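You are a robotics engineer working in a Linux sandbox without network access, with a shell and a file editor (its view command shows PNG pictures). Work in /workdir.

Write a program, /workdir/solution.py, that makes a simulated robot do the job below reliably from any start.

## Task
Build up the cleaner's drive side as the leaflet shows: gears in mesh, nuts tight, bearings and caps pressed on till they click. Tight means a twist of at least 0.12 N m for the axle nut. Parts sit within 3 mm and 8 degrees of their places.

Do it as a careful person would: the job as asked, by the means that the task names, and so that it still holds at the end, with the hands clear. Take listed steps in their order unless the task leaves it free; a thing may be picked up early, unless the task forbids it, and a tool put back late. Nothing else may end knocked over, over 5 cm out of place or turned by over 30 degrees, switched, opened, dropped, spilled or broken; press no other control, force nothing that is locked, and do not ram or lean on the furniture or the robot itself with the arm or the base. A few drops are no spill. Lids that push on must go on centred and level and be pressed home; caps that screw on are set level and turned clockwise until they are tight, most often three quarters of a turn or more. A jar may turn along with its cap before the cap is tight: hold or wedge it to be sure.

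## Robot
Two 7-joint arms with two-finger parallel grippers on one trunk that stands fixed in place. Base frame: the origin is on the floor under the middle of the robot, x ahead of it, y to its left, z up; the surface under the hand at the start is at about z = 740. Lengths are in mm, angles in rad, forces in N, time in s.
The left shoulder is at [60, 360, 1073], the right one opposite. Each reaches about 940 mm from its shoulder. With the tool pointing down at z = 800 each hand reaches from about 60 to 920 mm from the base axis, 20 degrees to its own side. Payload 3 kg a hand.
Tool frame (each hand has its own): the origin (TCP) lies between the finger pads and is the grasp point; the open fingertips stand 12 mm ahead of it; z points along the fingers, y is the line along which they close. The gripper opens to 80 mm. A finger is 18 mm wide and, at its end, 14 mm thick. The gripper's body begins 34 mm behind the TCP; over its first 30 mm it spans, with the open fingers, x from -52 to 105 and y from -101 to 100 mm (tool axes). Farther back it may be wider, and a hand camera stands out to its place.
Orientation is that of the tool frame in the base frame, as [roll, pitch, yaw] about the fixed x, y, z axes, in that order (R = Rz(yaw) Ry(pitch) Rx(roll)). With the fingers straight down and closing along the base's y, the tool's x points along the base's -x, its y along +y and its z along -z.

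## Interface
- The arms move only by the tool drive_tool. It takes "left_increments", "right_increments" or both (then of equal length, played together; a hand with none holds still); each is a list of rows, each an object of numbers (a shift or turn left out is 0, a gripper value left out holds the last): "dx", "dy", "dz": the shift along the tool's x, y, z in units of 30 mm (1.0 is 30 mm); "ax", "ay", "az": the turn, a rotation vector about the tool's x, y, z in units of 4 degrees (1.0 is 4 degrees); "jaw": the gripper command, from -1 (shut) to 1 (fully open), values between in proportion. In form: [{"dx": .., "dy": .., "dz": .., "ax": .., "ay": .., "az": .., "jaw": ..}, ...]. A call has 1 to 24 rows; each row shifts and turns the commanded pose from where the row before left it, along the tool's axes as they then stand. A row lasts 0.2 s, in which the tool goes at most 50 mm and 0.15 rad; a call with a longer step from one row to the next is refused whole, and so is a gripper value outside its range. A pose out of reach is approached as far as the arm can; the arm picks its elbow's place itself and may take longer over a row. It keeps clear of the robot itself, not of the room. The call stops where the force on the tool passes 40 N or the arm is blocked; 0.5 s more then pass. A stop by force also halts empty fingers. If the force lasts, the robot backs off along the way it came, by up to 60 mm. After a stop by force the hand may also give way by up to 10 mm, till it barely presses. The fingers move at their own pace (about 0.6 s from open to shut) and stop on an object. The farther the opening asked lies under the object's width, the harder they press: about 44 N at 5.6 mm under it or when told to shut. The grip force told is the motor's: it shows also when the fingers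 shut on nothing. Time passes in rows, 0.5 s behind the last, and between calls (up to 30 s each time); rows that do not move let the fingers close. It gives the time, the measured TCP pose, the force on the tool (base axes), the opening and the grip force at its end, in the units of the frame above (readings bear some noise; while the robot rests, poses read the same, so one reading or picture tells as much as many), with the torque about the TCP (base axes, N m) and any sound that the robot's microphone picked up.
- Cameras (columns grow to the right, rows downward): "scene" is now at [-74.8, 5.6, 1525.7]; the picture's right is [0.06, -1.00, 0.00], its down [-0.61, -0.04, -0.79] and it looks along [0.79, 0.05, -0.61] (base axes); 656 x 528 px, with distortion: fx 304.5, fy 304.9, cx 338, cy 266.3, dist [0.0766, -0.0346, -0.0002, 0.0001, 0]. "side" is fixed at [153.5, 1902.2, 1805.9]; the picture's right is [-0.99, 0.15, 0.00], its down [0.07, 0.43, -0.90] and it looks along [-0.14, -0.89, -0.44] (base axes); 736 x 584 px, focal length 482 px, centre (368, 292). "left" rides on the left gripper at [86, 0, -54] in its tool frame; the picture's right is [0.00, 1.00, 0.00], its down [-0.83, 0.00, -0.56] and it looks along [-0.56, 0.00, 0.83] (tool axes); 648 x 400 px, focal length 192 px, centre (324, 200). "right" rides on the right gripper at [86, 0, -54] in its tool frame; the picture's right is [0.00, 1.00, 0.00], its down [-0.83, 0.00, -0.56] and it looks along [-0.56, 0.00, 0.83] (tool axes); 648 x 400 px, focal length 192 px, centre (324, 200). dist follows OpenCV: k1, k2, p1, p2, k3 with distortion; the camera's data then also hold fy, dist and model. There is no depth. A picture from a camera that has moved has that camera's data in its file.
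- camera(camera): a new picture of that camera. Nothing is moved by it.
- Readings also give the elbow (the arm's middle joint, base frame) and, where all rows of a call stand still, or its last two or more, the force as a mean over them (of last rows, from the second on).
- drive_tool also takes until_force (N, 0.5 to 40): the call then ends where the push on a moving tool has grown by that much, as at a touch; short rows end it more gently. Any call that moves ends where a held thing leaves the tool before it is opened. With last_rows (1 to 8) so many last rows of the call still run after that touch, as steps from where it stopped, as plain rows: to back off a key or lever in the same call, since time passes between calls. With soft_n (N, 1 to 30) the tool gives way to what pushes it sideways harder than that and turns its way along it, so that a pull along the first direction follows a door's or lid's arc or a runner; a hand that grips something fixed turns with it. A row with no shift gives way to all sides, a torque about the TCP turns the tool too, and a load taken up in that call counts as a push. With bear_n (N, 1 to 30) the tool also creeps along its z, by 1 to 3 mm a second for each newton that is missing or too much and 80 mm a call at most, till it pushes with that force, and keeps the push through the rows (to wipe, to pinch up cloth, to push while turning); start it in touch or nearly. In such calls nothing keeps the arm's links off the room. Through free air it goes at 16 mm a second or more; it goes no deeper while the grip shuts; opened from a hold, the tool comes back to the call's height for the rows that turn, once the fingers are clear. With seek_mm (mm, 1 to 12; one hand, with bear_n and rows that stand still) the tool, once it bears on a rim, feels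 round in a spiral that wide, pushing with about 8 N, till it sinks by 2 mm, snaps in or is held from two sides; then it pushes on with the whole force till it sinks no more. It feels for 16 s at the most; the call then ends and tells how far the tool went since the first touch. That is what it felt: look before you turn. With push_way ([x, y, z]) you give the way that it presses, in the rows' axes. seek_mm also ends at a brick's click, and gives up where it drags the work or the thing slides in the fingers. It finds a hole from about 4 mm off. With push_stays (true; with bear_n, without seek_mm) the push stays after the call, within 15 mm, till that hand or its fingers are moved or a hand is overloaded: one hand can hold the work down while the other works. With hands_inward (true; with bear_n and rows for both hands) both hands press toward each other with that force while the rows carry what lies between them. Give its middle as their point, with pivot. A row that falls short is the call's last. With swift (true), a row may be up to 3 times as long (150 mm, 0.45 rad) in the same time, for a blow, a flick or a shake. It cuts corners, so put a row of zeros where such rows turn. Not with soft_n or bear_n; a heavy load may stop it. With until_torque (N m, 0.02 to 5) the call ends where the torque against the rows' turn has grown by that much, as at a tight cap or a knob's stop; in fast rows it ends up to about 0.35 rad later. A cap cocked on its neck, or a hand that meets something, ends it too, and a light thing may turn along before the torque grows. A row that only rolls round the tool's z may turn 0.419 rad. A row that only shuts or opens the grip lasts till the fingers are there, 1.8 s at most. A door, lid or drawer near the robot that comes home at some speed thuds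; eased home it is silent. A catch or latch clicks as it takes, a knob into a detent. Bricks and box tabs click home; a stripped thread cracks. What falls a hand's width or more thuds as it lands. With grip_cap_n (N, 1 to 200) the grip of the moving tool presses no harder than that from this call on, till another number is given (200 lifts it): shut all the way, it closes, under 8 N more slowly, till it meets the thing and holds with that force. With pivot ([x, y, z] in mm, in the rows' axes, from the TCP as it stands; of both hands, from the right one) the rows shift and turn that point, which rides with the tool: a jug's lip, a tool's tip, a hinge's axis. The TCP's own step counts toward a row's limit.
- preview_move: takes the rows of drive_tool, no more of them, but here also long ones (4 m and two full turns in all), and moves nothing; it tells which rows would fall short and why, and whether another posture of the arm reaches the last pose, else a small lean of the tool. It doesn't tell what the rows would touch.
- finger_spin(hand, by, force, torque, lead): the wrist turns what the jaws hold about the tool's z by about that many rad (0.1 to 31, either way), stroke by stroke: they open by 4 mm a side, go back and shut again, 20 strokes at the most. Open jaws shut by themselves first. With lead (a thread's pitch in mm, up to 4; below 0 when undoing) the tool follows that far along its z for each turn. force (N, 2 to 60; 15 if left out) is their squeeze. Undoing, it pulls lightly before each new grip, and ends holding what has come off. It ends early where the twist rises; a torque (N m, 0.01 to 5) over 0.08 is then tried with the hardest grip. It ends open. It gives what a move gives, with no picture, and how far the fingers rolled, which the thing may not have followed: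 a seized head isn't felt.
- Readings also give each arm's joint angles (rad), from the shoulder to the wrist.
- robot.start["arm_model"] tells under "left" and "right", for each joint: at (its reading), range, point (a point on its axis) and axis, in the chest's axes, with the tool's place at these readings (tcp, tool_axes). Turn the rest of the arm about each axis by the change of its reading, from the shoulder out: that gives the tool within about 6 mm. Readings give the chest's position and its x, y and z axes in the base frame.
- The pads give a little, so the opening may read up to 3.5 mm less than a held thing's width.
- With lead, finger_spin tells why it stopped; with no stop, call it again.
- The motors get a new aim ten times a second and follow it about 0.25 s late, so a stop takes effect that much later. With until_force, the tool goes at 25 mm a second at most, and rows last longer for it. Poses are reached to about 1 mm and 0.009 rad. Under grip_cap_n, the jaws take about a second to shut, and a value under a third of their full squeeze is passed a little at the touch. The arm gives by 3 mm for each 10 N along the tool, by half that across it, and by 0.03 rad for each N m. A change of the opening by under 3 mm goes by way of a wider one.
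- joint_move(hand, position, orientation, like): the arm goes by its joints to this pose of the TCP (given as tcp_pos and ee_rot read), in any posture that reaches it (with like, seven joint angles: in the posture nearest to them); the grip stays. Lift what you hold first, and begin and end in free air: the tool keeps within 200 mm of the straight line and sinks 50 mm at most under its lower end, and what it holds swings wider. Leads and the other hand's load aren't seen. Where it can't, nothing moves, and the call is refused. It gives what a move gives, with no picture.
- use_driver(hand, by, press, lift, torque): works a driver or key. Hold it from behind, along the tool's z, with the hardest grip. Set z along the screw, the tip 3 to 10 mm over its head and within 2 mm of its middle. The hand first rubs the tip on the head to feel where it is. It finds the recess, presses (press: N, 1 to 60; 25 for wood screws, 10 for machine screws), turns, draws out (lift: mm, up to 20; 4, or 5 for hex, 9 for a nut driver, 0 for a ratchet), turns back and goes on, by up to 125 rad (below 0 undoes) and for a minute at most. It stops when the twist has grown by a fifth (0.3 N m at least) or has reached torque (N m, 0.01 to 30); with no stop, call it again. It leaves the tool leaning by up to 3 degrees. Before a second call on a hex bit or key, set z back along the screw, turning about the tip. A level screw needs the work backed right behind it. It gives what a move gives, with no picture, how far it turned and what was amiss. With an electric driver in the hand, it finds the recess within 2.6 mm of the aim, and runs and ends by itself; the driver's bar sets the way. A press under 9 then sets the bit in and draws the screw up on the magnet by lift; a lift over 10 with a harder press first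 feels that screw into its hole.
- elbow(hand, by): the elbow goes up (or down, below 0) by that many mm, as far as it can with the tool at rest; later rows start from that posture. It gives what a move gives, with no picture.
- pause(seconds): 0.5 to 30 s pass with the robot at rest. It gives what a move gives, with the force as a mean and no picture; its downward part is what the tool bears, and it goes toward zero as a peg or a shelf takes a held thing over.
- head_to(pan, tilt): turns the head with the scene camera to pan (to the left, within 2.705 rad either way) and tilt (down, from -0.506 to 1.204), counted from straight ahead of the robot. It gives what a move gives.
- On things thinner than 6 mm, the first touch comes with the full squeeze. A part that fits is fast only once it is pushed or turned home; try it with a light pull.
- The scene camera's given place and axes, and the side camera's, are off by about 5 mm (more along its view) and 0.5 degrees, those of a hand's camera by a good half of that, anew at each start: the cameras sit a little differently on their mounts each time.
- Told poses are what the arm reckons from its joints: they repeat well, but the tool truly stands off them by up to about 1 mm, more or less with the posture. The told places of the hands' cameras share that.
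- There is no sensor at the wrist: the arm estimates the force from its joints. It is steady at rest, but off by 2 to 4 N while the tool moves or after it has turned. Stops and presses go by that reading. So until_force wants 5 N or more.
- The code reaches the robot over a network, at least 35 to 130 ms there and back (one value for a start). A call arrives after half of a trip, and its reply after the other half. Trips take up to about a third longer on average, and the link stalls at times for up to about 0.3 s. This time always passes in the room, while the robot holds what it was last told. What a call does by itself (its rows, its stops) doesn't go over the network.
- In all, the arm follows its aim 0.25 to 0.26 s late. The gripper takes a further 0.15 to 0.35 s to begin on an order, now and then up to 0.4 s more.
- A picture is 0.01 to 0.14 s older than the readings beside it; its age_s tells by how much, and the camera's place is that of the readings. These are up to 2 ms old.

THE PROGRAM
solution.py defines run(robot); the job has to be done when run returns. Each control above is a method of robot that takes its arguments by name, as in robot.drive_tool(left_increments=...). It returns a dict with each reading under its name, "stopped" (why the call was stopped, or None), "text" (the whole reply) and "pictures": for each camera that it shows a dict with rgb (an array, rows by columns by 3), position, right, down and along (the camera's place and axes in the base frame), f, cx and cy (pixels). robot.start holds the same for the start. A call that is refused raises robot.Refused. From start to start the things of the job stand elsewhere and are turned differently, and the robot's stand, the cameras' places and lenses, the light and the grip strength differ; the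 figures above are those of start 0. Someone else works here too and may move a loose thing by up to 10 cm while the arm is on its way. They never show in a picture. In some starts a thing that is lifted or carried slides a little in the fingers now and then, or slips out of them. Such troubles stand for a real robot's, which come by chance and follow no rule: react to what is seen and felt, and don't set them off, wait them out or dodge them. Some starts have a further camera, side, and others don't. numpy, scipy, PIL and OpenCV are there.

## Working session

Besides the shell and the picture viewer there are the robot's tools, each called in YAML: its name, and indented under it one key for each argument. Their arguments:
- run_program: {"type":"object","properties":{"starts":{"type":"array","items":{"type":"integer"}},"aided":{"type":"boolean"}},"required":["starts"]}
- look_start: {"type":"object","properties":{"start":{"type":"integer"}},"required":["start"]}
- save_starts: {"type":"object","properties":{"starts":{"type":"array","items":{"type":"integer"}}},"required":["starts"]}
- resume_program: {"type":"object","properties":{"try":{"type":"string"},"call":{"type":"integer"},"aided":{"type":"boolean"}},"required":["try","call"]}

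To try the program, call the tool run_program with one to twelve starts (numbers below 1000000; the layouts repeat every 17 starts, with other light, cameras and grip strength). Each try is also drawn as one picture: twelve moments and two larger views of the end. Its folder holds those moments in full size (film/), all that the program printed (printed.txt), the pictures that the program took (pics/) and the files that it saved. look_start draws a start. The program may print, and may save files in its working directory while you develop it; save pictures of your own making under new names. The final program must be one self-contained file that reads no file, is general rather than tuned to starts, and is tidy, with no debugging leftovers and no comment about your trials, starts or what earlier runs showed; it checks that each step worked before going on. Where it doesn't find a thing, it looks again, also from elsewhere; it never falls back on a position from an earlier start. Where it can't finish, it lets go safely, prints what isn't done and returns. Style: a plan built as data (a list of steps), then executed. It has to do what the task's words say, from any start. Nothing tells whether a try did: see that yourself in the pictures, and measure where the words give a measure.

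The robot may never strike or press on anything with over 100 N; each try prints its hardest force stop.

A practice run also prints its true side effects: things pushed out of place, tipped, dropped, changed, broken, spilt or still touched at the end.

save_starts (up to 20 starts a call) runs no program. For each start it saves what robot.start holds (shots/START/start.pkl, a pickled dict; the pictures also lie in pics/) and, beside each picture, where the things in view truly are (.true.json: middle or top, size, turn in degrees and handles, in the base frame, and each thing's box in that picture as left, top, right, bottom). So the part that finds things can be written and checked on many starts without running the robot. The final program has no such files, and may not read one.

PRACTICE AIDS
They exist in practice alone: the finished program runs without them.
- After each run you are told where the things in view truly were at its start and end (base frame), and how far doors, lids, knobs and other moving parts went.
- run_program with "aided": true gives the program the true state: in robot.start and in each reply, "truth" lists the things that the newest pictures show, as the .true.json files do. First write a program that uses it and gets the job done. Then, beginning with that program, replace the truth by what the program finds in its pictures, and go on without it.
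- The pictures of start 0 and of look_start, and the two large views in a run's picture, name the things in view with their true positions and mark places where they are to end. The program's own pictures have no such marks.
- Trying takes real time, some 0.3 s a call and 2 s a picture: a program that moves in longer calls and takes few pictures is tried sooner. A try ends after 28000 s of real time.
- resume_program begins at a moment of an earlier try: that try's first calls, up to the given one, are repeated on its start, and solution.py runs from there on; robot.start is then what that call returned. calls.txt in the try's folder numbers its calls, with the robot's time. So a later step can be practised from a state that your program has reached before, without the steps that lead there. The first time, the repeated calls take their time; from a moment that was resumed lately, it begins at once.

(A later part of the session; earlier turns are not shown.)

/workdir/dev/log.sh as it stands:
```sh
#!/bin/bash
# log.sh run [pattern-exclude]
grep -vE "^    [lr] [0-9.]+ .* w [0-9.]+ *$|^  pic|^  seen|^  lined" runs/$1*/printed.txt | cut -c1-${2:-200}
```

run_program:
  starts: [0,5,11,13,8,6]

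```text
start 0: the program ran to its end; ended at 213 s after 83 calls; force stops 0; side effects: none; picture: runs/017_start0/film.png
truly, at the start (base frame, mm): cleaner side frame middle [783.0, -103.0, 776.0], turned -86.0 degrees; white pinion middle [656.0, 209.0, 746.0], turned 34.0 degrees; large idler gear middle [906.0, -167.0, 746.0], turned 166.0 degrees; small idler gear middle [606.0, 78.0, 746.0], turned 138.0 degrees; axle spacer middle [755.0, 249.0, 744.0], turned 56.0 degrees; drive wheel middle [840.0, 237.0, 761.0], turned 171.0 degrees; bumper roller middle [590.0, 327.0, 749.0], turned -174.0 degrees; axle spacer middle [553.0, -456.0, 744.0], turned 157.0 degrees; drive wheel middle [696.0, -366.0, 761.0], turned 174.0 degrees; bumper roller middle [633.0, -246.0, 749.0], turned -82.0 degrees; gear cover middle [615.0, -130.0, 751.0], turned -100.0 degrees; sealed bearing middle [847.0, 125.0, 744.0], turned 174.0 degrees; axle nut middle [673.0, 49.0, 747.0], turned 160.0 degrees; sealed bearing middle [568.0, -322.0, 744.0], turned -123.0 degrees; axle nut middle [561.0, -223.0, 747.0], turned -12.0 degrees; push cap middle [775.0, -375.0, 746.0], turned 86.0 degrees
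truly, at the end (base frame, mm): cleaner side frame middle [752.0, -124.0, 776.0], turned -86.0 degrees; white pinion middle [656.0, 209.0, 746.0], turned 34.0 degrees; large idler gear middle [906.0, -167.0, 746.0], turned 166.0 degrees; small idler gear middle [606.0, 78.0, 746.0], turned 138.0 degrees; axle spacer middle [755.0, 249.0, 744.0], turned 56.0 degrees; drive wheel middle [840.0, 237.0, 761.0], turned 171.0 degrees; bumper roller middle [590.0, 327.0, 749.0], turned -174.0 degrees; axle spacer middle [553.0, -456.0, 744.0], turned 157.0 degrees; drive wheel middle [696.0, -366.0, 761.0], turned 174.0 degrees; bumper roller middle [633.0, -246.0, 749.0], turned -82.0 degrees; gear cover middle [615.0, -130.0, 751.0], turned -100.0 degrees; sealed bearing middle [847.0, 125.0, 744.0], turned 174.0 degrees; axle nut middle [673.0, 49.0, 747.0], turned 160.0 degrees; sealed bearing middle [568.0, -322.0, 744.0], turned -123.0 degrees; axle nut middle [561.0, -223.0, 747.0], turned -12.0 degrees; push cap middle [775.0, -375.0, 746.0], turned 86.0 degrees
 (253, 'right', 69, [130.0, 0.0]), (1135, 'right', 14, [130.0, 0.0])] [   0. -100.] 0.0
    r 198.9 [732.8    0.   148.35] [126.2   0. ] f [0.2, -1.4, 0.3] w 80.0  
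  pic 23 look_at
  frame [748.22 -22.01 740.17] -92.78 moved [1.78 0.69] 0.2
the frame is not where it was: trying again
== bring_frame t 198.9
  frame goal [   0. -100.] 0.0 []
  holds [(1215, 'left', 14, [-50.0, 24.0]), (482, 'left', 69, [-50.0, 16.0]), (1130, 'left', 14, [-50.0, 0.0]), (251, 'right', 66, [126.0, 0.0]), (277, 'right', 69, [42.0, 8.0]), (1214, 'right', 14, [40.0, 8.0]), (259, 'right', 66, [46.0, 0.0]), (253, 'right', 69, [130.0, 0.0]), (1135, 'right', 14, [130.0, 0.0])] [   0. -100.] 0.0
    r 202.0 [732.9    0.   148.35] [126.2   0. ] f [0.9, -1.3, 0.0] w 80.0  
  pic 24 look_at
  frame [749.08 -19.12 740.47] -91.96 moved [2.63 3.59] 0.22
the frame is not where it was: trying again
== bring_frame t 202.0
  frame goal [   0. -100.] 0.0 []
  holds [(1215, 'left', 14, [-50.0, 24.0]), (482, 'left', 69, [-50.0, 16.0]), (1130, 'left', 14, [-50.0, 0.0]), (251, 'right', 66, [126.0, 0.0]), (277, 'right', 69, [42.0, 8.0]), (1214, 'right', 14, [40.0, 8.0]), (259, 'right', 66, [46.0, 0.0]), (253, 'right', 69, [130.0, 0.0]), (1135, 'right', 14, [130.0, 0.0])] [   0. -100.] 0.0
    r 204.9 [732.8    0.   148.35] [126.2   0. ] f [1.0, -0.7, 0.3] w 80.0  
  pic 25 look_at
  frame [748.12 -21.78 740.26] -92.64 moved [1.68 0.93] 0.19
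the frame is not where it was: trying again
== bring_frame t 204.9
  frame goal [   0. -100.] 0.0 []
  holds [(1215, 'left', 14, [-50.0, 24.0]), (482, 'left', 69, [-50.0, 16.0]), (1130, 'left', 14, [-50.0, 0.0]), (251, 'right', 66, [126.0, 0.0]), (277, 'right', 69, [42.0, 8.0]), (1214, 'right', 14, [40.0, 8.0]), (259, 'right', 66, [46.0, 0.0]), (253, 'right', 69, [130.0, 0.0]), (1135, 'right', 14, [130.0, 0.0])] [   0. -100.] 0.0
    r 207.9 [732.8    0.   148.35] [126.2   0. ] f [1.0, -1.0, 0.2] w 80.0  
  pic 26 look_at
  frame [747.55 -21.58 740.48] -92.35 moved [1.11 1.13] 0.17
the frame is not where it was: trying again
    r 213.0 [ 481.8  -429.9   277.65] [0. 0.] f [0.9, -3.3, -1.9] w 80.0  
Not done: spacer at (90.9, 0); spacer at (-90.9, 0); pinion at (5, 0); small gear at (40.45, 0); large gear at (-35.45, 0); wheel at (90.9, 0); wheel at (-90.9, 0); bearing at (90.9, 0); bearing at (-90.9, 0); nut at (90.9, 0); nut at (-90.9, 0); roller at (163, 0); roller at (-163, 0); cover at (5, 0); cap at (163, 0); cap at (-163, 0); cap at (5, 42); cap at (5, -42)

start 5: the program crashed; ended at 187 s after 72 calls; force stops 0; side effects: drive bearing is still touched; picture: runs/017_start5/film.png
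truly, at the start (base frame, mm): cleaner side frame middle [856.0, 12.0, 776.0], turned 86.0 degrees; white pinion middle [703.0, -266.0, 746.0], turned -111.0 degrees; large idler gear middle [723.0, -172.0, 746.0], turned 113.0 degrees; small idler gear middle [578.0, 139.0, 746.0], turned -177.0 degrees; axle spacer middle [606.0, 233.0, 744.0], turned -172.0 degrees; drive wheel middle [800.0, 413.0, 761.0], turned 76.0 degrees; bumper roller middle [593.0, 362.0, 749.0], turned 159.0 degrees; axle spacer middle [729.0, -403.0, 744.0], turned 156.0 degrees; drive wheel middle [844.0, -418.0, 761.0], turned -128.0 degrees; bumper roller middle [797.0, -287.0, 749.0], turned 61.0 degrees; gear cover middle [625.0, -21.0, 751.0], turned -69.0 degrees; sealed bearing middle [727.0, -40.0, 744.0], turned 73.0 degrees; axle nut middle [642.0, 162.0, 747.0], turned 171.0 degrees; sealed bearing middle [640.0, -538.0, 744.0], turned 166.0 degrees; axle nut middle [682.0, -350.0, 747.0], turned -63.0 degrees; push cap middle [749.0, -515.0, 746.0], turned 131.0 degrees
truly, at the end (base frame, mm): cleaner side frame middle [856.0, 12.0, 776.0], turned 86.0 degrees; white pinion middle [703.0, -266.0, 746.0], turned -111.0 degrees; large idler gear middle [723.0, -172.0, 746.0], turned 113.0 degrees; small idler gear middle [578.0, 139.0, 746.0], turned -177.0 degrees; axle spacer middle [606.0, 233.0, 744.0], turned -172.0 degrees; drive wheel middle [800.0, 413.0, 761.0], turned 76.0 degrees; bumper roller middle [593.0, 362.0, 749.0], turned 159.0 degrees; axle spacer middle [729.0, -403.0, 744.0], turned 156.0 degrees; drive wheel middle [844.0, -418.0, 761.0], turned -128.0 degrees; bumper roller middle [797.0, -287.0, 749.0], turned 61.0 degrees; gear cover middle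 [625.0, -21.0, 751.0], turned -69.0 degrees; sealed bearing middle [727.0, -38.0, 860.0], turned 74.0 degrees; axle nut middle [642.0, 162.0, 747.0], turned 171.0 degrees; sealed bearing middle [640.0, -538.0, 744.0], turned 166.0 degrees; axle nut middle [682.0, -350.0, 747.0], turned -63.0 degrees; push cap middle [586.0, 64.0, 746.0], turned 149.0 degrees
7.2
  frame goal [-110.  140.] 0.0 ['bearing']
    r 168.6 [672.7 -48.   96.4] [190.   0.] f [-7.5, 1.6, -1.6] w 79.2  
  pic 18 look_at
  seen [('bearing', 727.0, -39.0, 0.8), ('cover', 631.0, -19.0, 0.64), ('cap', 600.0, 58.0, 0.45)]
  pinned bearing [727.45 -38.59] [0.45 0.41] 1.0
  pick bearing right [727.45 -38.59] 0.0 cost 2.8670399387920042e-12
    r 172.0 [727.4 -37.8  24.6] [190.   0.] f [-6.1, -0.3, -0.5] w 36.5  
    r 173.2 [727.1 -37.9  12.6] [190.   0.] f [0.1, 1.2, 0.6] w 36.5 {'until_force': 10} 
    r 174.4 [727.  -37.9  12.6] [190.   0.] f [0.0, 1.3, -0.1] w 25.1  
  gripped [ 0.35  0.77 12.6 ] 25.1
    r 175.4 [726.9 -38.1  23.2] [190.   0.] f [-0.5, 2.1, -1.7] w 25.1  
there is no room to put the bearing down: trying again
== bring_frame t 175.4
    r 178.1 [727.6 -37.8 128.3] [190.   0.] f [-0.9, -0.2, -1.6] w 25.1  
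there is no room to put the bearing down: trying again
== bring_frame t 178.1
    r 179.3 [727.6 -37.7 128.3] [190.   0.] f [-1.0, -0.2, -1.7] w 25.1  
there is no room to put the bearing down: trying again
== bring_frame t 179.3
    r 180.6 [727.6 -37.7 128.3] [190.   0.] f [-0.8, -0.1, -1.4] w 25.1  
there is no room to put the bearing down: trying again
== bring_frame t 180.6
    r 181.9 [727.6 -37.7 128.3] [190.   0.] f [-0.8, -0.1, -1.5] w 25.1  
there is no room to put the bearing down: trying again
== bring_frame t 181.9
    r 183.1 [727.6 -37.7 128.3] [190.   0.] f [-0.7, 0.0, -1.5] w 25.1  
there is no room to put the bearing down: trying again
== bring_frame t 183.1
    r 184.4 [727.6 -37.7 128.3] [190.   0.] f [-0.7, 0.0, -1.5] w 25.1  
there is no room to put the bearing down: trying again
== bring_frame t 184.4
    r 185.7 [727.6 -37.7 128.3] [190.   0.] f [-0.7, 0.0, -1.5] w 25.1  
there is no room to put the bearing down: trying again
    r 186.9 [727.6 -37.7 128.3] [190.   0.] f [-0.8, 0.1, -1.6] w 25.1  
Traceback (most recent call last):
  File "solution.py", line 1447, in run
    builder.recover()
    ~~~~~~~~~~~~~~~^^
  File "solution.py", line 1415, in recover
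    self.put_down(hand, hand)
    ~~~~~~~~~~~~~^^^^^^^^^^^^
  File "solution.py", line 1128, in put_down
    raise Trouble(f'there is no room to put the {part.name} down')
<run_path>.Trouble: there is no room to put the bearing down

start 11: the program ran to its end; ended at 254 s after 98 calls; force stops 1, the hardest at 40 N; side effects: none; picture: runs/017_start11/film.png
truly, at the start (base frame, mm): cleaner side frame middle [735.0, -28.0, 776.0], turned 174.0 degrees; white pinion middle [931.0, 216.0, 746.0], turned 54.0 degrees; large idler gear middle [661.0, -190.0, 746.0], turned -73.0 degrees; small idler gear middle [811.0, 259.0, 746.0], turned 122.0 degrees; axle spacer middle [816.0, 327.0, 744.0], turned 44.0 degrees; drive wheel middle [646.0, 513.0, 761.0], turned -4.0 degrees; bumper roller middle [639.0, 299.0, 749.0], turned 32.0 degrees; axle spacer middle [814.0, -161.0, 744.0], turned 98.0 degrees; drive wheel middle [818.0, -238.0, 761.0], turned 180.0 degrees; bumper roller middle [644.0, -273.0, 749.0], turned -51.0 degrees; gear cover middle [676.0, 155.0, 751.0], turned 107.0 degrees; sealed bearing middle [734.0, 264.0, 744.0], turned -145.0 degrees; axle nut middle [811.0, 119.0, 747.0], turned 107.0 degrees; sealed bearing middle [726.0, -221.0, 744.0], turned -108.0 degrees; axle nut middle [558.0, -325.0, 747.0], turned -7.0 degrees; push cap middle [709.0, -334.0, 746.0], turned 51.0 degrees
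truly, at the end (base frame, mm): cleaner side frame middle [684.0, 4.0, 776.0], turned 136.0 degrees; white pinion middle [931.0, 216.0, 746.0], turned 54.0 degrees; large idler gear middle [661.0, -190.0, 746.0], turned -73.0 degrees; small idler gear middle [811.0, 259.0, 746.0], turned 122.0 degrees; axle spacer middle [816.0, 327.0, 744.0], turned 44.0 degrees; drive wheel middle [646.0, 513.0, 761.0], turned -4.0 degrees; bumper roller middle [639.0, 299.0, 749.0], turned 32.0 degrees; drive wheel middle [818.0, -238.0, 761.0], turned 180.0 degrees; bumper roller middle [644.0, -273.0, 749.0], turned -51.0 degrees; gear cover middle [730.0, 171.0, 751.0], turned 107.0 degrees; sealed bearing middle [734.0, 264.0, 744.0], turned -145.0 degrees; axle nut middle [811.0, 119.0, 747.0], turned 107.0 degrees; sealed bearing middle [726.0, -221.0, 744.0], turned -108.0 degrees; axle nut middle [558.0, -325.0, 747.0], turned -7.0 degrees; push cap middle [709.0, -334.0, 746.0], turned 51.0 degrees; push cap middle [703.0, 386.0, 746.0], turned 23.0 degrees
in
== bring_frame t 238.4
  frame goal [-20.  20.] -10.0 []
  holds [(253, 'left', 66, [-4.0, 0.0]), (256, 'left', 69, [-88.0, 0.0]), (1150, 'left', 14, [50.0, 0.0]), (257, 'left', 66, [-84.0, 0.0]), (251, 'left', 69, [0.0, 0.0]), (1133, 'left', 14, [-0.0, 0.0]), (254, 'right', 66, [176.0, 0.0]), (248, 'right', 69, [92.0, 0.0]), (1183, 'right', 14, [90.0, 0.0]), (280, 'right', 66, [96.0, 0.0]), (244, 'right', 69, [0.0, 0.0]), (1168, 'right', 14, [0.0, 0.0])] [-20.  20.] -9.99999999999999
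    r 241.9 [771.4 -27.  148.1] [0.1 0. ] f [-1.2, -1.1, 2.1] w 80.0  
  pic 26 look_at
  frame [713.1  -26.36 740.2 ] 136.11 moved [ 1.37 -1.03] 0.49
the frame is not where it was: trying again
== bring_frame t 241.9
  frame goal [-20.  20.] -10.0 []
  holds [(253, 'left', 66, [-4.0, 0.0]), (256, 'left', 69, [-88.0, 0.0]), (1150, 'left', 14, [50.0, 0.0]), (257, 'left', 66, [-84.0, 0.0]), (251, 'left', 69, [0.0, 0.0]), (1133, 'left', 14, [-0.0, 0.0]), (254, 'right', 66, [176.0, 0.0]), (248, 'right', 69, [92.0, 0.0]), (1183, 'right', 14, [90.0, 0.0]), (280, 'right', 66, [96.0, 0.0]), (244, 'right', 69, [0.0, 0.0]), (1168, 'right', 14, [0.0, 0.0])] [-20.  20.] -9.99999999999999
    r 245.5 [771.4 -27.1 148. ] [0.1 0. ] f [-0.6, -0.9, 0.7] w 80.0  
  pic 27 look_at
  frame [712.14 -25.4  740.43] 136.29 moved [ 0.41 -0.07] 0.48
the frame is not where it was: trying again
== bring_frame t 245.5
  frame goal [-20.  20.] -10.0 []
  holds [(253, 'left', 66, [-4.0, 0.0]), (256, 'left', 69, [-88.0, 0.0]), (1150, 'left', 14, [50.0, 0.0]), (257, 'left', 66, [-84.0, 0.0]), (251, 'left', 69, [0.0, 0.0]), (1133, 'left', 14, [-0.0, 0.0]), (254, 'right', 66, [176.0, 0.0]), (248, 'right', 69, [92.0, 0.0]), (1183, 'right', 14, [90.0, 0.0]), (280, 'right', 66, [96.0, 0.0]), (244, 'right', 69, [0.0, 0.0]), (1168, 'right', 14, [0.0, 0.0])] [-20.  20.] -9.99999999999999
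    r 248.8 [771.4 -27.1 148. ] [0.1 0. ] f [-1.5, -1.9, 1.1] w 80.0  
  pic 28 look_at
  frame [711.64 -24.97 740.37] 136.14 moved [-0.08  0.36] 0.46
the frame is not where it was: trying again
    r 253.6 [ 479.9 -431.4  278.8] [0. 0.] f [0.1, 0.1, 0.5] w 80.0  
Not done: spacer at (90.9, 0); spacer at (-90.9, 0); pinion at (5, 0); small gear at (40.45, 0); large gear at (-35.45, 0); wheel at (90.9, 0); wheel at (-90.9, 0); bearing at (90.9, 0); bearing at (-90.9, 0); nut at (90.9, 0); nut at (-90.9, 0); roller at (163, 0); roller at (-163, 0); cover at (5, 0); cap at (163, 0); cap at (-163, 0); cap at (5, 42); cap at (5, -42)

start 13: the program crashed; ended at 196 s after 74 calls; force stops 0; side effects: drive idler small is still touched; picture: runs/017_start13/film.png
truly, at the start (base frame, mm): cleaner side frame middle [770.0, 15.0, 776.0], turned -90.0 degrees; white pinion middle [879.0, -81.0, 746.0], turned -67.0 degrees; large idler gear middle [609.0, -65.0, 746.0], turned -113.0 degrees; small idler gear middle [645.0, 212.0, 746.0], turned -131.0 degrees; axle spacer middle [581.0, 56.0, 744.0], turned -45.0 degrees; drive wheel middle [955.0, 360.0, 761.0], turned -97.0 degrees; bumper roller middle [604.0, 133.0, 749.0], turned 45.0 degrees; axle spacer middle [615.0, -169.0, 744.0], turned -102.0 degrees; drive wheel middle [793.0, -417.0, 761.0], turned -156.0 degrees; bumper roller middle [726.0, -240.0, 749.0], turned 109.0 degrees; gear cover middle [786.0, 375.0, 751.0], turned -121.0 degrees; sealed bearing middle [755.0, 273.0, 744.0], turned 113.0 degrees; axle nut middle [627.0, 27.0, 747.0], turned 103.0 degrees; sealed bearing middle [602.0, -233.0, 744.0], turned 43.0 degrees; axle nut middle [784.0, -264.0, 747.0],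 turned -111.0 degrees; push cap middle [670.0, -150.0, 746.0], turned -162.0 degrees
truly, at the end (base frame, mm): cleaner side frame middle [770.0, 15.0, 776.0], turned -90.0 degrees; white pinion middle [879.0, -81.0, 746.0], turned -67.0 degrees; large idler gear middle [609.0, -65.0, 746.0], turned -113.0 degrees; small idler gear middle [644.0, 212.0, 861.0], turned -132.0 degrees; axle spacer middle [581.0, 56.0, 744.0], turned -45.0 degrees; drive wheel middle [955.0, 360.0, 761.0], turned -97.0 degrees; bumper roller middle [604.0, 133.0, 749.0], turned 45.0 degrees; axle spacer middle [615.0, -169.0, 744.0], turned -102.0 degrees; drive wheel middle [793.0, -417.0, 761.0], turned -156.0 degrees; bumper roller middle [726.0, -240.0, 749.0], turned 109.0 degrees; gear cover middle [786.0, 375.0, 751.0], turned -121.0 degrees; sealed bearing middle [755.0, 273.0, 744.0], turned 113.0 degrees; axle nut middle [627.0, 27.0, 747.0], turned 103.0 degrees; sealed bearing middle [602.0, -233.0, 744.0], turned 43.0 degrees; axle nut middle [784.0, -264.0, 747.0], turned -111.0 degrees; push cap middle [670.0, -150.0, 746.0], turned -162.0 degrees
1.0, 0.2] w 79.7  
  pic 18 look_at
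  seen [('small gear', 645.0, 213.0, 0.95), ('cap', 651.0, 290.0, 0.87), ('roller', 604.0, 134.0, 0.69), ('bearing', 754.0, 273.0, 0.69)]
  pinned small gear [644.58 212.79] [-0.42 -0.21] 0.75
   pattern 16 3.5 0.251
  pick small gear left [644.58 212.79] 3.5 cost 0.1834370733465298
    l 180.8 [643.1  211.9   27.85] [3.5 0. ] f [-0.1, 2.5, -0.7] w 54.6  
    l 182.3 [643.1  212.4   12.55] [3.5 0. ] f [-1.0, -0.5, 3.6] w 54.6 {'until_force': 10} 
    l 184.0 [643.   211.9   12.45] [3.5 0. ] f [-0.2, -1.5, 3.2] w 43.4  
  gripped [-1.6   0.82 12.45] 43.4
    l 185.0 [643.4  211.7   25.55] [3.5 0. ] f [1.2, 0.1, 0.5] w 43.4  
there is no room to put the small gear down: trying again
== bring_frame t 185.0
    l 187.5 [642.9  211.6  127.25] [3.5 0. ] f [0.5, -2.1, 0.5] w 43.4  
there is no room to put the small gear down: trying again
== bring_frame t 187.5
    l 188.7 [642.9  211.6  127.15] [3.5 0. ] f [-0.5, -0.8, 1.4] w 43.4  
there is no room to put the small gear down: trying again
== bring_frame t 188.7
    l 190.0 [642.9  211.6  127.15] [3.5 0. ] f [-0.9, -1.0, 1.0] w 43.4  
there is no room to put the small gear down: trying again
== bring_frame t 190.0
    l 191.3 [642.9  211.6  127.15] [3.5 0. ] f [-0.5, -1.3, 1.3] w 43.4  
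there is no room to put the small gear down: trying again
== bring_frame t 191.3
    l 192.5 [642.9  211.6  127.15] [3.5 0. ] f [-0.3, -1.1, 1.4] w 43.4  
there is no room to put the small gear down: trying again
== bring_frame t 192.5
    l 193.8 [642.9  211.6  127.15] [3.5 0. ] f [-0.2, -1.2, 1.2] w 43.4  
there is no room to put the small gear down: trying again
== bring_frame t 193.8
    l 195.0 [642.9  211.6  127.15] [3.5 0. ] f [-0.1, -1.0, 0.9] w 43.4  
there is no room to put the small gear down: trying again
    l 196.2 [642.9  211.7  127.15] [3.5 0. ] f [-0.2, -1.2, 0.8] w 43.4  
Traceback (most recent call last):
  File "solution.py", line 1447, in run
    builder.recover()
    ~~~~~~~~~~~~~~~^^
  File "solution.py", line 1415, in recover
    self.put_down(hand, hand)
    ~~~~~~~~~~~~~^^^^^^^^^^^^
  File "solution.py", line 1128, in put_down
    raise Trouble(f'there is no room to put the {part.name} down')
<run_path>.Trouble: there is no room to put the small gear down

start 8: the program crashed; ended at 199 s after 74 calls; force stops 0; side effects: drive idler large is still touched; picture: runs/017_start8/film.png
truly, at the start (base frame, mm): cleaner side frame middle [774.0, 55.0, 776.0], turned -89.0 degrees; white pinion middle [659.0, 80.0, 746.0], turned 131.0 degrees; large idler gear middle [654.0, 163.0, 746.0], turned 173.0 degrees; small idler gear middle [767.0, 296.0, 746.0], turned -105.0 degrees; axle spacer middle [597.0, 26.0, 744.0], turned -44.0 degrees; drive wheel middle [912.0, 428.0, 761.0], turned -148.0 degrees; bumper roller middle [644.0, 302.0, 749.0], turned 167.0 degrees; axle spacer middle [693.0, -278.0, 744.0], turned 158.0 degrees; drive wheel middle [810.0, -230.0, 761.0], turned -90.0 degrees; bumper roller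 middle [854.0, -324.0, 749.0], turned 11.0 degrees; gear cover middle [895.0, -84.0, 751.0], turned -180.0 degrees; sealed bearing middle [643.0, 234.0, 744.0], turned 37.0 degrees; axle nut middle [628.0, 376.0, 747.0], turned 117.0 degrees; sealed bearing middle [698.0, -340.0, 744.0], turned -119.0 degrees; axle nut middle [634.0, -219.0, 747.0], turned 119.0 degrees; push cap middle [688.0, -227.0, 746.0], turned -174.0 degrees
truly, at the end (base frame, mm): cleaner side frame middle [774.0, 55.0, 776.0], turned -89.0 degrees; white pinion middle [659.0, 80.0, 746.0], turned 131.0 degrees; large idler gear middle [654.0, 164.0, 862.0], turned 173.0 degrees; small idler gear middle [767.0, 296.0, 746.0], turned -105.0 degrees; axle spacer middle [597.0, 26.0, 744.0], turned -44.0 degrees; drive wheel middle [912.0, 428.0, 761.0], turned -148.0 degrees; bumper roller middle [644.0, 302.0, 749.0], turned 167.0 degrees; axle spacer middle [693.0, -278.0, 744.0], turned 158.0 degrees; drive wheel middle [810.0, -230.0, 761.0], turned -90.0 degrees; bumper roller middle [854.0, -324.0, 749.0], turned 11.0 degrees; gear cover middle [895.0, -84.0, 751.0], turned -180.0 degrees; sealed bearing middle [643.0, 234.0, 744.0], turned 37.0 degrees; axle nut middle [628.0, 376.0, 747.0], turned 117.0 degrees; sealed bearing middle [698.0, -340.0, 744.0], turned -119.0 degrees; axle nut middle [634.0, -219.0, 747.0], turned 119.0 degrees; push cap middle [688.0, -227.0, 746.0], turned -174.0 degrees
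.4, -2.0] w 79.8  
  pic 18 look_at
  seen [('large gear', 654.0, 163.0, 0.95), ('pinion', 659.0, 80.0, 0.94), ('bearing', 643.0, 234.0, 0.88)]
  pinned large gear [654.13 162.85] [ 0.13 -0.15] 0.65
   pattern 20 -6.9 0.173
  pick large gear left [654.13 162.85] -6.9 cost 0.35697149716267834
    l 183.7 [655.   163.8   28.35] [-6.9  0. ] f [-1.3, 0.8, -0.4] w 64.9  
    l 185.2 [655.1  164.1   12.55] [-6.9  0. ] f [1.9, -0.1, -1.4] w 64.9 {'until_force': 10} 
    l 186.9 [655.1  164.2   12.35] [-6.9  0. ] f [0.6, -0.8, -1.7] w 53.3  
  gripped [ 0.8  -1.44 12.35] 53.3
    l 187.9 [654.7  164.1   25.85] [-6.9  0. ] f [1.0, -1.5, -2.5] w 53.3  
there is no room to put the large gear down: trying again
== bring_frame t 187.9
    l 190.4 [654.9  164.3  128.35] [-6.9  0. ] f [0.9, -1.1, -2.6] w 53.3  
there is no room to put the large gear down: trying again
== bring_frame t 190.4
    l 191.6 [655.   164.4  128.15] [-6.9  0. ] f [1.0, -0.9, -3.4] w 53.3  
there is no room to put the large gear down: trying again
== bring_frame t 191.6
    l 192.9 [655.   164.4  128.25] [-6.9  0. ] f [1.1, -0.9, -2.8] w 53.3  
there is no room to put the large gear down: trying again
== bring_frame t 192.9
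    l 194.2 [655.   164.4  128.25] [-6.9  0. ] f [1.5, -1.1, -2.8] w 53.3  
there is no room to put the large gear down: trying again
== bring_frame t 194.2
    l 195.4 [655.   164.4  128.25] [-6.9  0. ] f [1.4, -0.9, -2.7] w 53.3  
there is no room to put the large gear down: trying again
== bring_frame t 195.4
    l 196.7 [655.   164.4  128.25] [-6.9  0. ] f [1.5, -0.9, -3.3] w 53.3  
there is no room to put the large gear down: trying again
== bring_frame t 196.7
    l 197.9 [655.   164.4  128.25] [-6.9  0. ] f [1.5, -1.0, -3.4] w 53.3  
there is no room to put the large gear down: trying again
    l 199.2 [655.   164.4  128.25] [-6.9  0. ] f [1.1, -1.4, -2.9] w 53.3  
Traceback (most recent call last):
  File "solution.py", line 1447, in run
    builder.recover()
    ~~~~~~~~~~~~~~~^^
  File "solution.py", line 1415, in recover
    self.put_down(hand, hand)
    ~~~~~~~~~~~~~^^^^^^^^^^^^
  File "solution.py", line 1128, in put_down
    raise Trouble(f'there is no room to put the {part.name} down')
<run_path>.Trouble: there is no room to put the large gear down

start 6: the program crashed; ended at 681 s after 370 calls; force stops 0; side effects: drive bearing is still touched; picture: runs/017_start6/film.png
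truly, at the start (base frame, mm): cleaner side frame middle [770.0, 15.0, 776.0], turned -90.0 degrees; white pinion middle [793.0, 257.0, 746.0], turned -134.0 degrees; large idler gear middle [623.0, -96.0, 746.0], turned 41.0 degrees; small idler gear middle [705.0, 298.0, 746.0], turned -144.0 degrees; axle spacer middle [835.0, 311.0, 744.0], turned -7.0 degrees; drive wheel middle [656.0, 474.0, 761.0], turned 92.0 degrees; bumper roller middle [613.0, 208.0, 749.0], turned -101.0 degrees; axle spacer middle [811.0, -241.0, 744.0], turned -76.0 degrees; drive wheel middle [927.0, -347.0, 761.0], turned -61.0 degrees; bumper roller middle [653.0, -197.0, 749.0], turned -143.0 degrees; gear cover middle [598.0, 22.0, 751.0], turned -8.0 degrees; sealed bearing middle [860.0, 165.0, 744.0], turned 82.0 degrees; axle nut middle [866.0, 256.0, 747.0], turned 74.0 degrees; sealed bearing middle [758.0, -232.0, 744.0], turned 84.0 degrees; axle nut middle [806.0, -360.0, 747.0], turned 80.0 degrees; push cap middle [593.0, -179.0, 746.0], turned 81.0 degrees
truly, at the end (base frame, mm): cleaner side frame middle [730.0, 75.0, 776.0], turned -90.0 degrees; white pinion middle [730.0, 70.0, 765.0], turned -30.0 degrees; large idler gear middle [730.0, 111.0, 765.0], turned 64.0 degrees; small idler gear middle [730.0, 35.0, 765.0], turned -168.0 degrees; drive wheel middle [731.0, 167.0, 780.0], turned 87.0 degrees; bumper roller middle [613.0, 208.0, 749.0], turned -101.0 degrees; drive wheel middle [730.0, -15.0, 780.0], turned -45.0 degrees; bumper roller middle [653.0, -197.0, 749.0], turned -143.0 degrees; gear cover middle [598.0, 22.0, 751.0], turned -8.0 degrees; sealed bearing middle [810.0, 260.0, 744.0], turned 101.0 degrees; axle nut middle [750.0, 401.0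, 747.0], turned 94.0 degrees; sealed bearing middle [758.0, -232.0, 860.0], turned 84.0 degrees; axle nut middle [806.0, -360.0, 747.0], turned 80.0 degrees; push cap middle [593.0, -179.0, 746.0], turned 81.0 degrees; push cap middle [650.0, 260.0, 746.0], turned 113.0 degrees; push cap middle [678.0, -290.0, 746.0], turned -147.0 degrees
c 72 look_at
  seen [('bearing', 760.0, -231.0, 0.8)]
  pinned bearing [ 759.81 -231.47] [-0.19 -0.47] 1.0
  pick bearing right [ 759.81 -231.47] -0.0 cost 1.3456569192271672e-11
    r 667.2 [ 760.6 -230.9   24.7] [-0.  0.] f [1.8, -1.2, 0.4] w 36.7  
    r 668.3 [ 761.1 -230.9   12.3] [-0.  0.] f [-3.1, -0.5, -1.6] w 36.7 {'until_force': 10} 
    r 669.3 [ 761.1 -231.    12.2] [-0.  0.] f [-2.8, -0.8, -1.9] w 24.8  
  gripped [ 1.29 -0.54 12.2 ] 24.8
    r 670.2 [ 760.4 -230.4   22.1] [-0.  0.] f [-1.0, 0.5, -1.8] w 24.8  
  station bearing at (90.9, 0) inf [731.73 -17.14 814.1   -1.4    0.  ]
there is no room to fit the bearing at (90.9, 0): trying again
== do bearing at (90.9, 0) t 670.2
    r 672.6 [ 760.1 -231.7  127.9] [-0.  0.] f [-0.5, 0.7, -2.4] w 24.8  
there is no room to put the bearing down: trying again
== do bearing at (90.9, 0) t 672.6
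    r 673.8 [ 760.1 -231.5  128.1] [-0.  0.] f [-1.0, 0.4, -2.6] w 24.8  
there is no room to put the bearing down: trying again
== do bearing at (90.9, 0) t 673.8
    r 675.0 [ 760.1 -231.5  128.1] [-0.  0.] f [-0.7, 0.5, -2.3] w 24.8  
there is no room to put the bearing down: trying again
== do bearing at (90.9, 0) t 675.0
    r 676.1 [ 760.1 -231.5  128. ] [-0.  0.] f [-0.4, 0.2, -2.0] w 24.8  
there is no room to put the bearing down: trying again
== do bearing at (90.9, 0) t 676.1
    r 677.3 [ 760.1 -231.5  128.1] [-0.  0.] f [-0.7, 0.1, -1.8] w 24.8  
there is no room to put the bearing down: trying again
== do bearing at (90.9, 0) t 677.3
    r 678.5 [ 760.1 -231.5  128.1] [-0.  0.] f [-0.6, 0.0, -2.0] w 24.8  
there is no room to put the bearing down: trying again
== do bearing at (90.9, 0) t 678.5
    r 679.6 [ 760.1 -231.5  128.1] [-0.  0.] f [-0.9, 0.1, -2.0] w 24.8  
there is no room to put the bearing down: trying again
    r 680.8 [ 760.1 -231.5  128. ] [-0.  0.] f [-0.8, 0.6, -2.0] w 24.8  
Traceback (most recent call last):
  File "solution.py", line 1447, in run
    builder.recover()
    ~~~~~~~~~~~~~~~^^
  File "solution.py", line 1415, in recover
    self.put_down(hand, hand)
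    ~~~~~~~~~~~~~^^^^^^^^^^^^
  File "solution.py", line 1128, in put_down
    raise Trouble(f'there is no room to put the {part.name} down')
<run_path>.Trouble: there is no room to put the bearing down
```

```bash
cd /workdir; for s in 0 11; do dev/log.sh 017_start$s/ 210 | grep -v "^  stock\|holds" | sed -n '4,22p'; done; ls runs | tail -7
```

```text
016_start7
017_start0
017_start11
017_start13
017_start5
017_start6
017_start8grep: runs/017_start0/*/printed.txt: No such file or directory
grep: runs/017_start11/*/printed.txt: No such file or directory
```

```bash
cd /workdir; cat > dev/log.sh <<'E'
#!/bin/bash
# log.sh run start [width]
f=runs/$1_start$2/log.txt; [ -f $f ] || f=runs/$1_start$2/printed.txt
grep -vE "^    [lr] [0-9.]+ .* w [0-9.]+ *$|^  pic |^  seen|^  lined|^  holds|^  stock" $f | sed -E 's/ +/ /g; s/([0-9]\.[0-9]{2})[0-9]+/\1/g; s/stopped in row ([0-9]+) \((left|right) hand\): the force on the tool changed.*got/TOUCH\1/' | cut -c1-${3:-200}
E
for s in 0 11; do dev/log.sh 017 $s 210 | sed -n '6,26p'; done; grep -A12 "until_force': 10" runs/017_start0/printed.txt | cut -c1-250 | head -16
```

```text
 calibrated left [np.float64(0.58), np.float64(0.77)] [-1.71 1.91 -1.34] [-0.23 -0.28 0.28] [ 782.92 -103.59 740.34] -86.38
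 fingers (array([-0.07, 0.58]), np.float64(0.68))
 calibrated right [np.float64(0.77), np.float64(0.62)] [-1.67 2.09 1.57] [ 0.29 0.13 -0.17] [ 781.07 -102.77 740.26] -86.34
 fingers (array([0.12, 0.63]), np.float64(0.76))
== bring_frame t 159.8
 frame goal [-30. -20.] 0.0 []
 frame [ 781.28 -102.6 740.31] -86.33 moved [0.21 0.17] 0.78
 r 177.1 [758.2 -88.3 31.85] [137.6 0. ] f [-0.4, -1.0, 1.6] w 79.7 {'until_force': 10} 
 frame thought [ 750.44 -122.7 ] -86.09 rough [746.44 -22.7 ] 86.0 0.45
 frame [746.29 -23.7 740.32] -91.37 moved [-0.15 -1. ] 0.24
the frame is not where it was: trying again
== bring_frame t 185.6
 frame goal [ 0. -100.] 0.0 []
 frame [749.05 -20.51 740.49] -92.6 moved [2.61 2.19] 0.2
the frame is not where it was: trying again
== bring_frame t 189.8
 frame goal [ 0. -100.] 0.0 []
 frame [746.96 -20.97 740.18] -91.71 moved [0.52 1.73] 0.22
the frame is not where it was: trying again
== bring_frame t 193.0
 frame goal [ 0. -100.] 0.0 []
 calibrated left [np.float64(0.8), np.float64(0.6)] [-2.42 -0.07 3.49] [ 0.05 -0.22 -0.04] [735.19 -28.93 740.1 ] 173.63
 fingers (array([-0.04, 0.19]), np.float64(0.7))
 calibrated right [np.float64(0.79), np.float64(0.66)] [-4.34 0.2 -3.28] [ 0.26 -0.03 0.31] [734.16 -29.61 740.04] 173.62
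 fingers (array([-1.33, 0.12]), np.float64(0.71))
== bring_frame t 159.0
 frame goal [-60. 40.] -50.0 ['cover']
 pinned cover [676.24 155.26] [-1.76 -0.74] 0.74
 pick cover left [676.24 155.26] 16.8 cost 0.09
 l 184.7 [676.8 155.8 21. ] [16.8 0. ] f [0.9, -1.3, -1.6] w 46.0 {'until_force': 10} 
 gripped [ 0.62 -0.33 20.9 ] 9.2
 l 191.5 [731.3 170.3 20.9] [16.8 0. ] f [0.6, -0.2, -0.4] w 9.2 {'until_force': 7} 
 frame [734.38 -29.57 739.79] 173.57 moved [0.22 0.04] 0.8
 r 208.4 [748.6 -8.7 32.1] [37.5 0. ] f [1.5, 0.7, 1.6] w 79.5 {'until_force': 10} 
 frame thought [679.91 7.07] 128.24 rough [711.91 -24.93] 136.0 0.49
 frame [711.73 -25.33 740.04] 136.14 moved [-0.18 -0.39] 0.52
 frame [711.47 -24.79 740.34] 136.15 moved [-0.26 0.54] 0.46
the frame is not where it was: trying again
== bring_frame t 224.6
 frame goal [-20. 20.] -10.0 []
 frame [713.07 -26.32 740.19] 136.06 moved [ 1.34 -0.99] 0.5
the frame is not where it was: trying again
    r 177.1 [758.2  -88.3   31.85] [137.6   0. ] f [-0.4, -1.0, 1.6] w 79.7 {'until_force': 10} 
    r 178.8 [757.7  -88.6   31.75] [137.6   0. ] f [1.1, 0.2, 1.0] w 69.4  
    r 180.9 [ 726.8  -108.8    31.75] [137.6   0. ] f [-0.2, 1.3, 2.8] w 69.4  
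    r 182.1 [ 728.2  -108.7    31.65] [137.6   0. ] f [0.7, -1.0, -0.6] w 80.0  
    r 183.4 [ 727.3  -108.5    75.05] [137.6   0. ] f [1.2, -0.8, 0.6] w 80.0  
    r 185.6 [686.8  -71.7  157.45] [137.6   0. ] f [1.3, -0.7, 0.6] w 80.0  
  pic 19 look_at
  frame thought [ 750.44 -122.7 ] -86.09780069635715 rough [746.44 -22.7 ] 86.0 0.4508779
  frame [746.29 -23.7  740.32] -91.37 moved [-0.15 -1.  ] 0.24
the frame is not where it was: trying again
== bring_frame t 185.6
  frame goal [   0. -100.] 0.0 []
  holds [(1215, 'left', 14, [-50.0, 24.0]), (482, 'left', 69, [-50.0, 16.0]), (1130, 'left', 14, [-50.0, 0.0]), (252, 'right', 66, [126.0, 0.0]), (277, 'right', 69, [42.0, 8.0]), (1215, 'right', 14, [40.0, 8.0]), (259, 'right', 66, [46.0, 0.0]), (253
```

```bash
cd /workdir; grep -A7 "208.4" runs/017_start11/printed.txt | cut -c1-420; dev/log.sh 017 6 170 | grep -vE "station|^ pin |^ frame \[|pinned" | sed -n '10,130p'
```

```text
    r 208.4 [748.6  -8.7  32.1] [37.5  0. ] f [1.5, 0.7, 1.6] w 79.5 {'until_force': 10} 
    r 209.9 [748.7  -8.8  32.2] [37.5  0. ] f [0.6, 1.2, 1.7] w 69.5  
    r 216.1 [704.6  11.4  31.7] [-8.3  0. ] f [-1.2, -0.7, -1.8] w 69.0  
    r 217.8 [704.8  11.   32. ] [-8.3  0. ] f [-0.7, -0.2, 2.8] w 80.0  
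    r 219.2 [704.1   9.9  75.7] [-8.3  0. ] f [-0.7, -1.6, 0.3] w 80.0  
    r 221.4 [756.5   1.1 158. ] [-8.3  0. ] f [-1.3, -0.2, 1.6] w 80.0  
  pic 20 look_at
  frame thought [679.91   7.07] 128.24298125660235 rough [711.91 -24.93] 136.0 0.49692687
== bring_frame t 155.7
 frame goal [-40. 60.] 0.0 ['pinion', 'cap']
 pattern 12 -14.2 0.14
 pattern 6 -14.6 0.09
 pick pinion left [794.24 257.25] -14.2 cost 0.30
 l 180.7 [795.1 257.2 14.3] [45.8 0. ] f [0.3, 1.0, -0.2] w 43.9 {'until_force': 10} 
the fingers did not get hold of the pinion: trying again
== bring_frame t 182.4
 frame goal [-40. 60.] 0.0 ['pinion', 'cap']
the pinion is not where it was: trying again
== bring_frame t 188.6
 frame goal [-40. 60.] 0.0 ['cap']
 pick cap left [715.78 229.1 ] -0.0 cost 7.42e-12
 l 197.4 [716.9 228.4 14.6] [80. 0.] f [-0.8, 1.7, 1.2] w 25.8 {'until_force': 10} 
 gripped [-0.48 1.25 14.81] 15.0
 l 203.7 [651.4 259. 14.3] [80. 0.] f [2.3, -0.6, 0.6] w 15.0 {'until_force': 7} 
 r 219.9 [747.8 -6. 34.3] [49.7 0. ] f [-1.0, -1.0, 0.8] w 76.8 {'until_force': 10} 
 frame thought [730.74 76.08] -89.87 rough [730.74 76.08] 90.0 0.72
== fetch_far_parts t 231.5
 pattern 8 5.9 0.02
 pick wheel right [ 928.07 -346.66] 5.9 cost 155.21
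 r 242.5 [ 926.1 -344.8 50.4] [175.9 -35. ] f [0.9, 1.2, 0.8] w 49.0 {'until_force': 10} 
 gripped [-27.37 1.68 42.38] 37.7
 r 249.9 [ 807.9 -167.7 50.4] [175.9 -35. ] f [1.1, 1.1, -0.5] w 37.7 {'until_force': 7} 
 pick bearing left [860.49 164.78] -0.0 cost 88.26
 l 272.0 [860.9 166.1 16.2] [-210. -24.] f [-1.4, -1.2, 1.5] w 36.0 {'until_force': 10} 
 gripped [-6.21 1.83 14.86] 24.5
 l 278.3 [810.3 260.2 16.1] [-190. -24.] f [0.6, -0.4, 4.8] w 24.5 {'until_force': 7} 
 pick nut left [867.12 255.74] 0.0 cost 122.17
 l 288.1 [866.5 257. 16.7] [-200. -35.] f [1.0, 0.7, 0.2] w 37.4 {'until_force': 10} 
 gripped [-8.72 0.89 14.29] 26.9
 l 294.8 [749.8 400.5 16.8] [-180. -35.] f [3.4, 0.3, 1.8] w 26.9 {'until_force': 7} 
== do spacer at (90.9, 0) t 297.1
 pick spacer right [ 812.05 -241.23] 0.0 cost 1.81
 r 312.9 [ 812.1 -238.9 14.1] [-70. 0.] f [1.1, -1.5, 2.1] w 28.6 {'until_force': 10} 
 gripped [-2.46 -0.83 14.11] 16.7
 in hand [-2.46 -0.28 14.11] [-0.05 0.14 0.01] 0.54
 r 325.6 [728.6 -12.7 76.5] [-71.1 0. ] f [0.3, 1.4, -0.2] w 16.7 {'until_force': 9} TOUCH8
 left 32.39
the spacer does not go onto its place: trying again
== do spacer at (90.9, 0) t 325.6
 r 332.0 [ 719.1 -147.1 14.3] [-50.7 0. ] f [-0.7, 1.2, 0.8] w 16.7 {'until_force': 7} 
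 pick spacer right [ 721.65 -149.14] -0.0 cost 0.06
 r 340.7 [ 722.3 -148.6 14.2] [-50. 0.] f [0.4, -0.2, -0.5] w 28.6 {'until_force': 10} 
 gripped [-0.03 -0.86 14.2 ] 16.7
 in hand [-0.03 -0.28 14.2 ] [-0.57 1.22 -0.03] 0.67
 r 351.2 [730.7 -15.1 77.4] [-50.6 0. ] f [-2.0, 1.6, -0.1] w 16.7 {'until_force': 9} TOUCH8
 left 33.20
the spacer does not go onto its place: trying again
== do spacer at (90.9, 0) t 351.2
 r 357.7 [ 720.2 -149.2 14.1] [-50.9 0. ] f [0.6, -0.6, 0.6] w 16.7 {'until_force': 7} TOUCH6
 pick spacer right [ 721.12 -148.9 ] 0.0 cost 0.02
 r 366.1 [ 721.2 -150.1 13.7] [-50. 0.] f [0.0, -0.8, 1.8] w 28.6 {'until_force': 10} 
 gripped [-0.09 0.24 13.4 ] 17.0
 in hand [-0.09 -0.28 13.4 ] [-0.03 0.72 0.06] 0.46
 r 376.1 [730.3 -14.9 76.6] [-50.6 0. ] f [0.4, -0.5, 3.4] w 17.0 {'until_force': 9} TOUCH7
 left 33.20
the spacer does not go onto its place: trying again
== do spacer at (90.9, 0) t 376.1
 r 382.5 [ 720.6 -149.8 13.2] [-50.5 0. ] f [-0.6, 1.4, 3.1] w 17.0 {'until_force': 7} 
 pick spacer right [ 720.75 -149.77] 0.0 cost 0.04
 r 391.7 [ 720.8 -150.3 12.8] [-50. 0.] f [-2.7, 0.7, 1.0] w 28.9 {'until_force': 10} 
 gripped [ 0.55 0.32 12.9 ] 17.0
 in hand [ 0.55 -0.28 12.9 ] [-0.79 0.98 0.01] 0.71
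 r 403.1 [730.4 -15.4 76.7] [-50.7 0. ] f [-2.1, 0.0, 0.0] w 17.0 {'until_force': 9} TOUCH8
 left 33.79
the spacer does not go onto its place: trying again
== do spacer at (90.9, 0) t 403.1
 r 409.4 [ 720.6 -149.3 12.8] [-50.6 0. ] f [0.6, 1.8, 2.2] w 17.0 {'until_force': 7} 
 pick spacer right [ 720.22 -148.73] 0.0 cost 0.05
 r 418.2 [ 719.7 -147.8 12.9] [-50. 0.] f [-0.7, -0.3, -1.0] w 28.9 {'until_force': 10} 
 gripped [-0.92 -0.25 13.01] 17.0
 in hand [-0.92 -0.28 13.01] [0.05 0.78 0.04] 0.54
 r 428.7 [729.9 -14.1 76.4] [-50.6 0. ] f [1.6, 0.9, 0.8] w 17.0 {'until_force': 9} TOUCH8
 left 33.39
the spacer does not go onto its place: trying again
== do spacer at (90.9, 0) t 428.7
 r 435.1 [ 719.3 -149.2 12.7] [-50.8 0. ] f [1.6, -3.5, 0.3] w 17.0 {'until_force': 7} 
 pick spacer right [ 720.35 -149.7 ] 0.0 cost 0.04
 r 444.6 [ 720.3 -150.1 13.6] [-50. 0.] f [0.7, 0.1, -1.2] w 28.9 {'until_force': 10} 
 gripped [ 0.44 0.41 13.7 ] 16.7
 in hand [ 0.44 -0.28 13.7 ] [-0.84 1.17 0.01] 0.79
 r 453.9 [730.8 -14.9 77.6] [-50.7 0. ] f [-3.2, -1.9, -0.5] w 16.7 {'until_force': 9} TOUCH7
 left 33.90
the spacer does not go onto its place: trying again
== do spacer at (90.9, 0) t 453.9
 r 460.4 [ 719.5 -150.2 13.7] [-50.6 0. ] f [-0.1, -0.3, 1.0] w 16.7 {'until_force': 7} 
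 pick spacer right [ 719.65 -149.7 ] 0.0 cost 0.04
 r 469.0 [ 719.1 -149.5 13.5] [-50. 0.] f [-0.9, -2.4, 1.0] w 28.6 {'until_force': 10} 
 gripped [-0.4 0.21 13.7 ] 16.7
 in hand [-0.4 -0.28 13.7 ] [0.51 0.2 0.02] 0.55
 r 480.1 [729.5 -15. 44.3] [-50.6 0. ] f [0.6, -1.0, -2.6] w 16.7 {'until_force': 9} 
 left 0.59
 seated [ 0.05 0.16 -0.28] 0.74
== do spacer at (-90.9, 0) t 483.6
 pick spacer left [835.72 311.3 ] 0.0 cost 6.68e-12
 l 499.4 [836.3 310.9 13.9] [-150. 0.] f [0.2, -0.7, 3.6] w 28.6 {'until_force': 10} 
 gripped [-0.57 -0.45 13.9 ] 17.0
 in hand [-0.57 0.31 13.9 ] [-1.55 -0.8 -0.02] 0.76
 l 512.1 [732.1 166.1 44.5] [-150.1 0. ] f [0.2, 1.0, 2.2] w 17.0 {'until_force': 9} 
 left 0.60
 seated [0.01 0.16 0.75] 0.67
== do pinion at (5, 0) t 515.6
 pattern 12 -12.8 0.26
 pattern 6 -14.5 0.07
 pick pinion left [765.46 329.76] -12.8 cost 0.90
 l 522.9 [766.2 329.6 14.2] [-147.8 0. ] f [0.1, -0.9, 0.7] w 43.9 {'until_force': 10} 
 gripped [-0.51 -0.53 14.2 ] 32.3
 in hand [-0.51 0.31 14.2 ] [-0.27 -0.13 -0.2 ] 0.56
 l 537.1 [730.1 69.9 34.4] [-45.5 0. ] f [1.3, 0.6, 2.1] w 32.3 {'until_force': 9} 
 left 1.19
 seated [-0.08 0.07 0.85] 0.71
== do small gear at (40.45, 0) t 540.3
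 pattern 16 -8.7 0.27
 pick small gear left [705.3 297.1] -8.7 cost 0.45
 l 547.6 [705.2 296.2 13.8] [-64.9 0. ] f [-0.3, 0.9, 1.3] w 54.4 {'until_force': 10} 
 gripped [ 0.81 0.47 13.8 ] 42.5
 in hand [ 0.81 0.31 13.8 ] [-0.27 -0.26 -0.81] 0.74
 l 562.5 [730.3 33.2 33. ] [-90.4 0. ] f [-0.8, 0.4, -1.5] w 42.5 {'until_force': 9} 
 left 0.20
 seated [-0.29 0.46 1.39] 0.83
```

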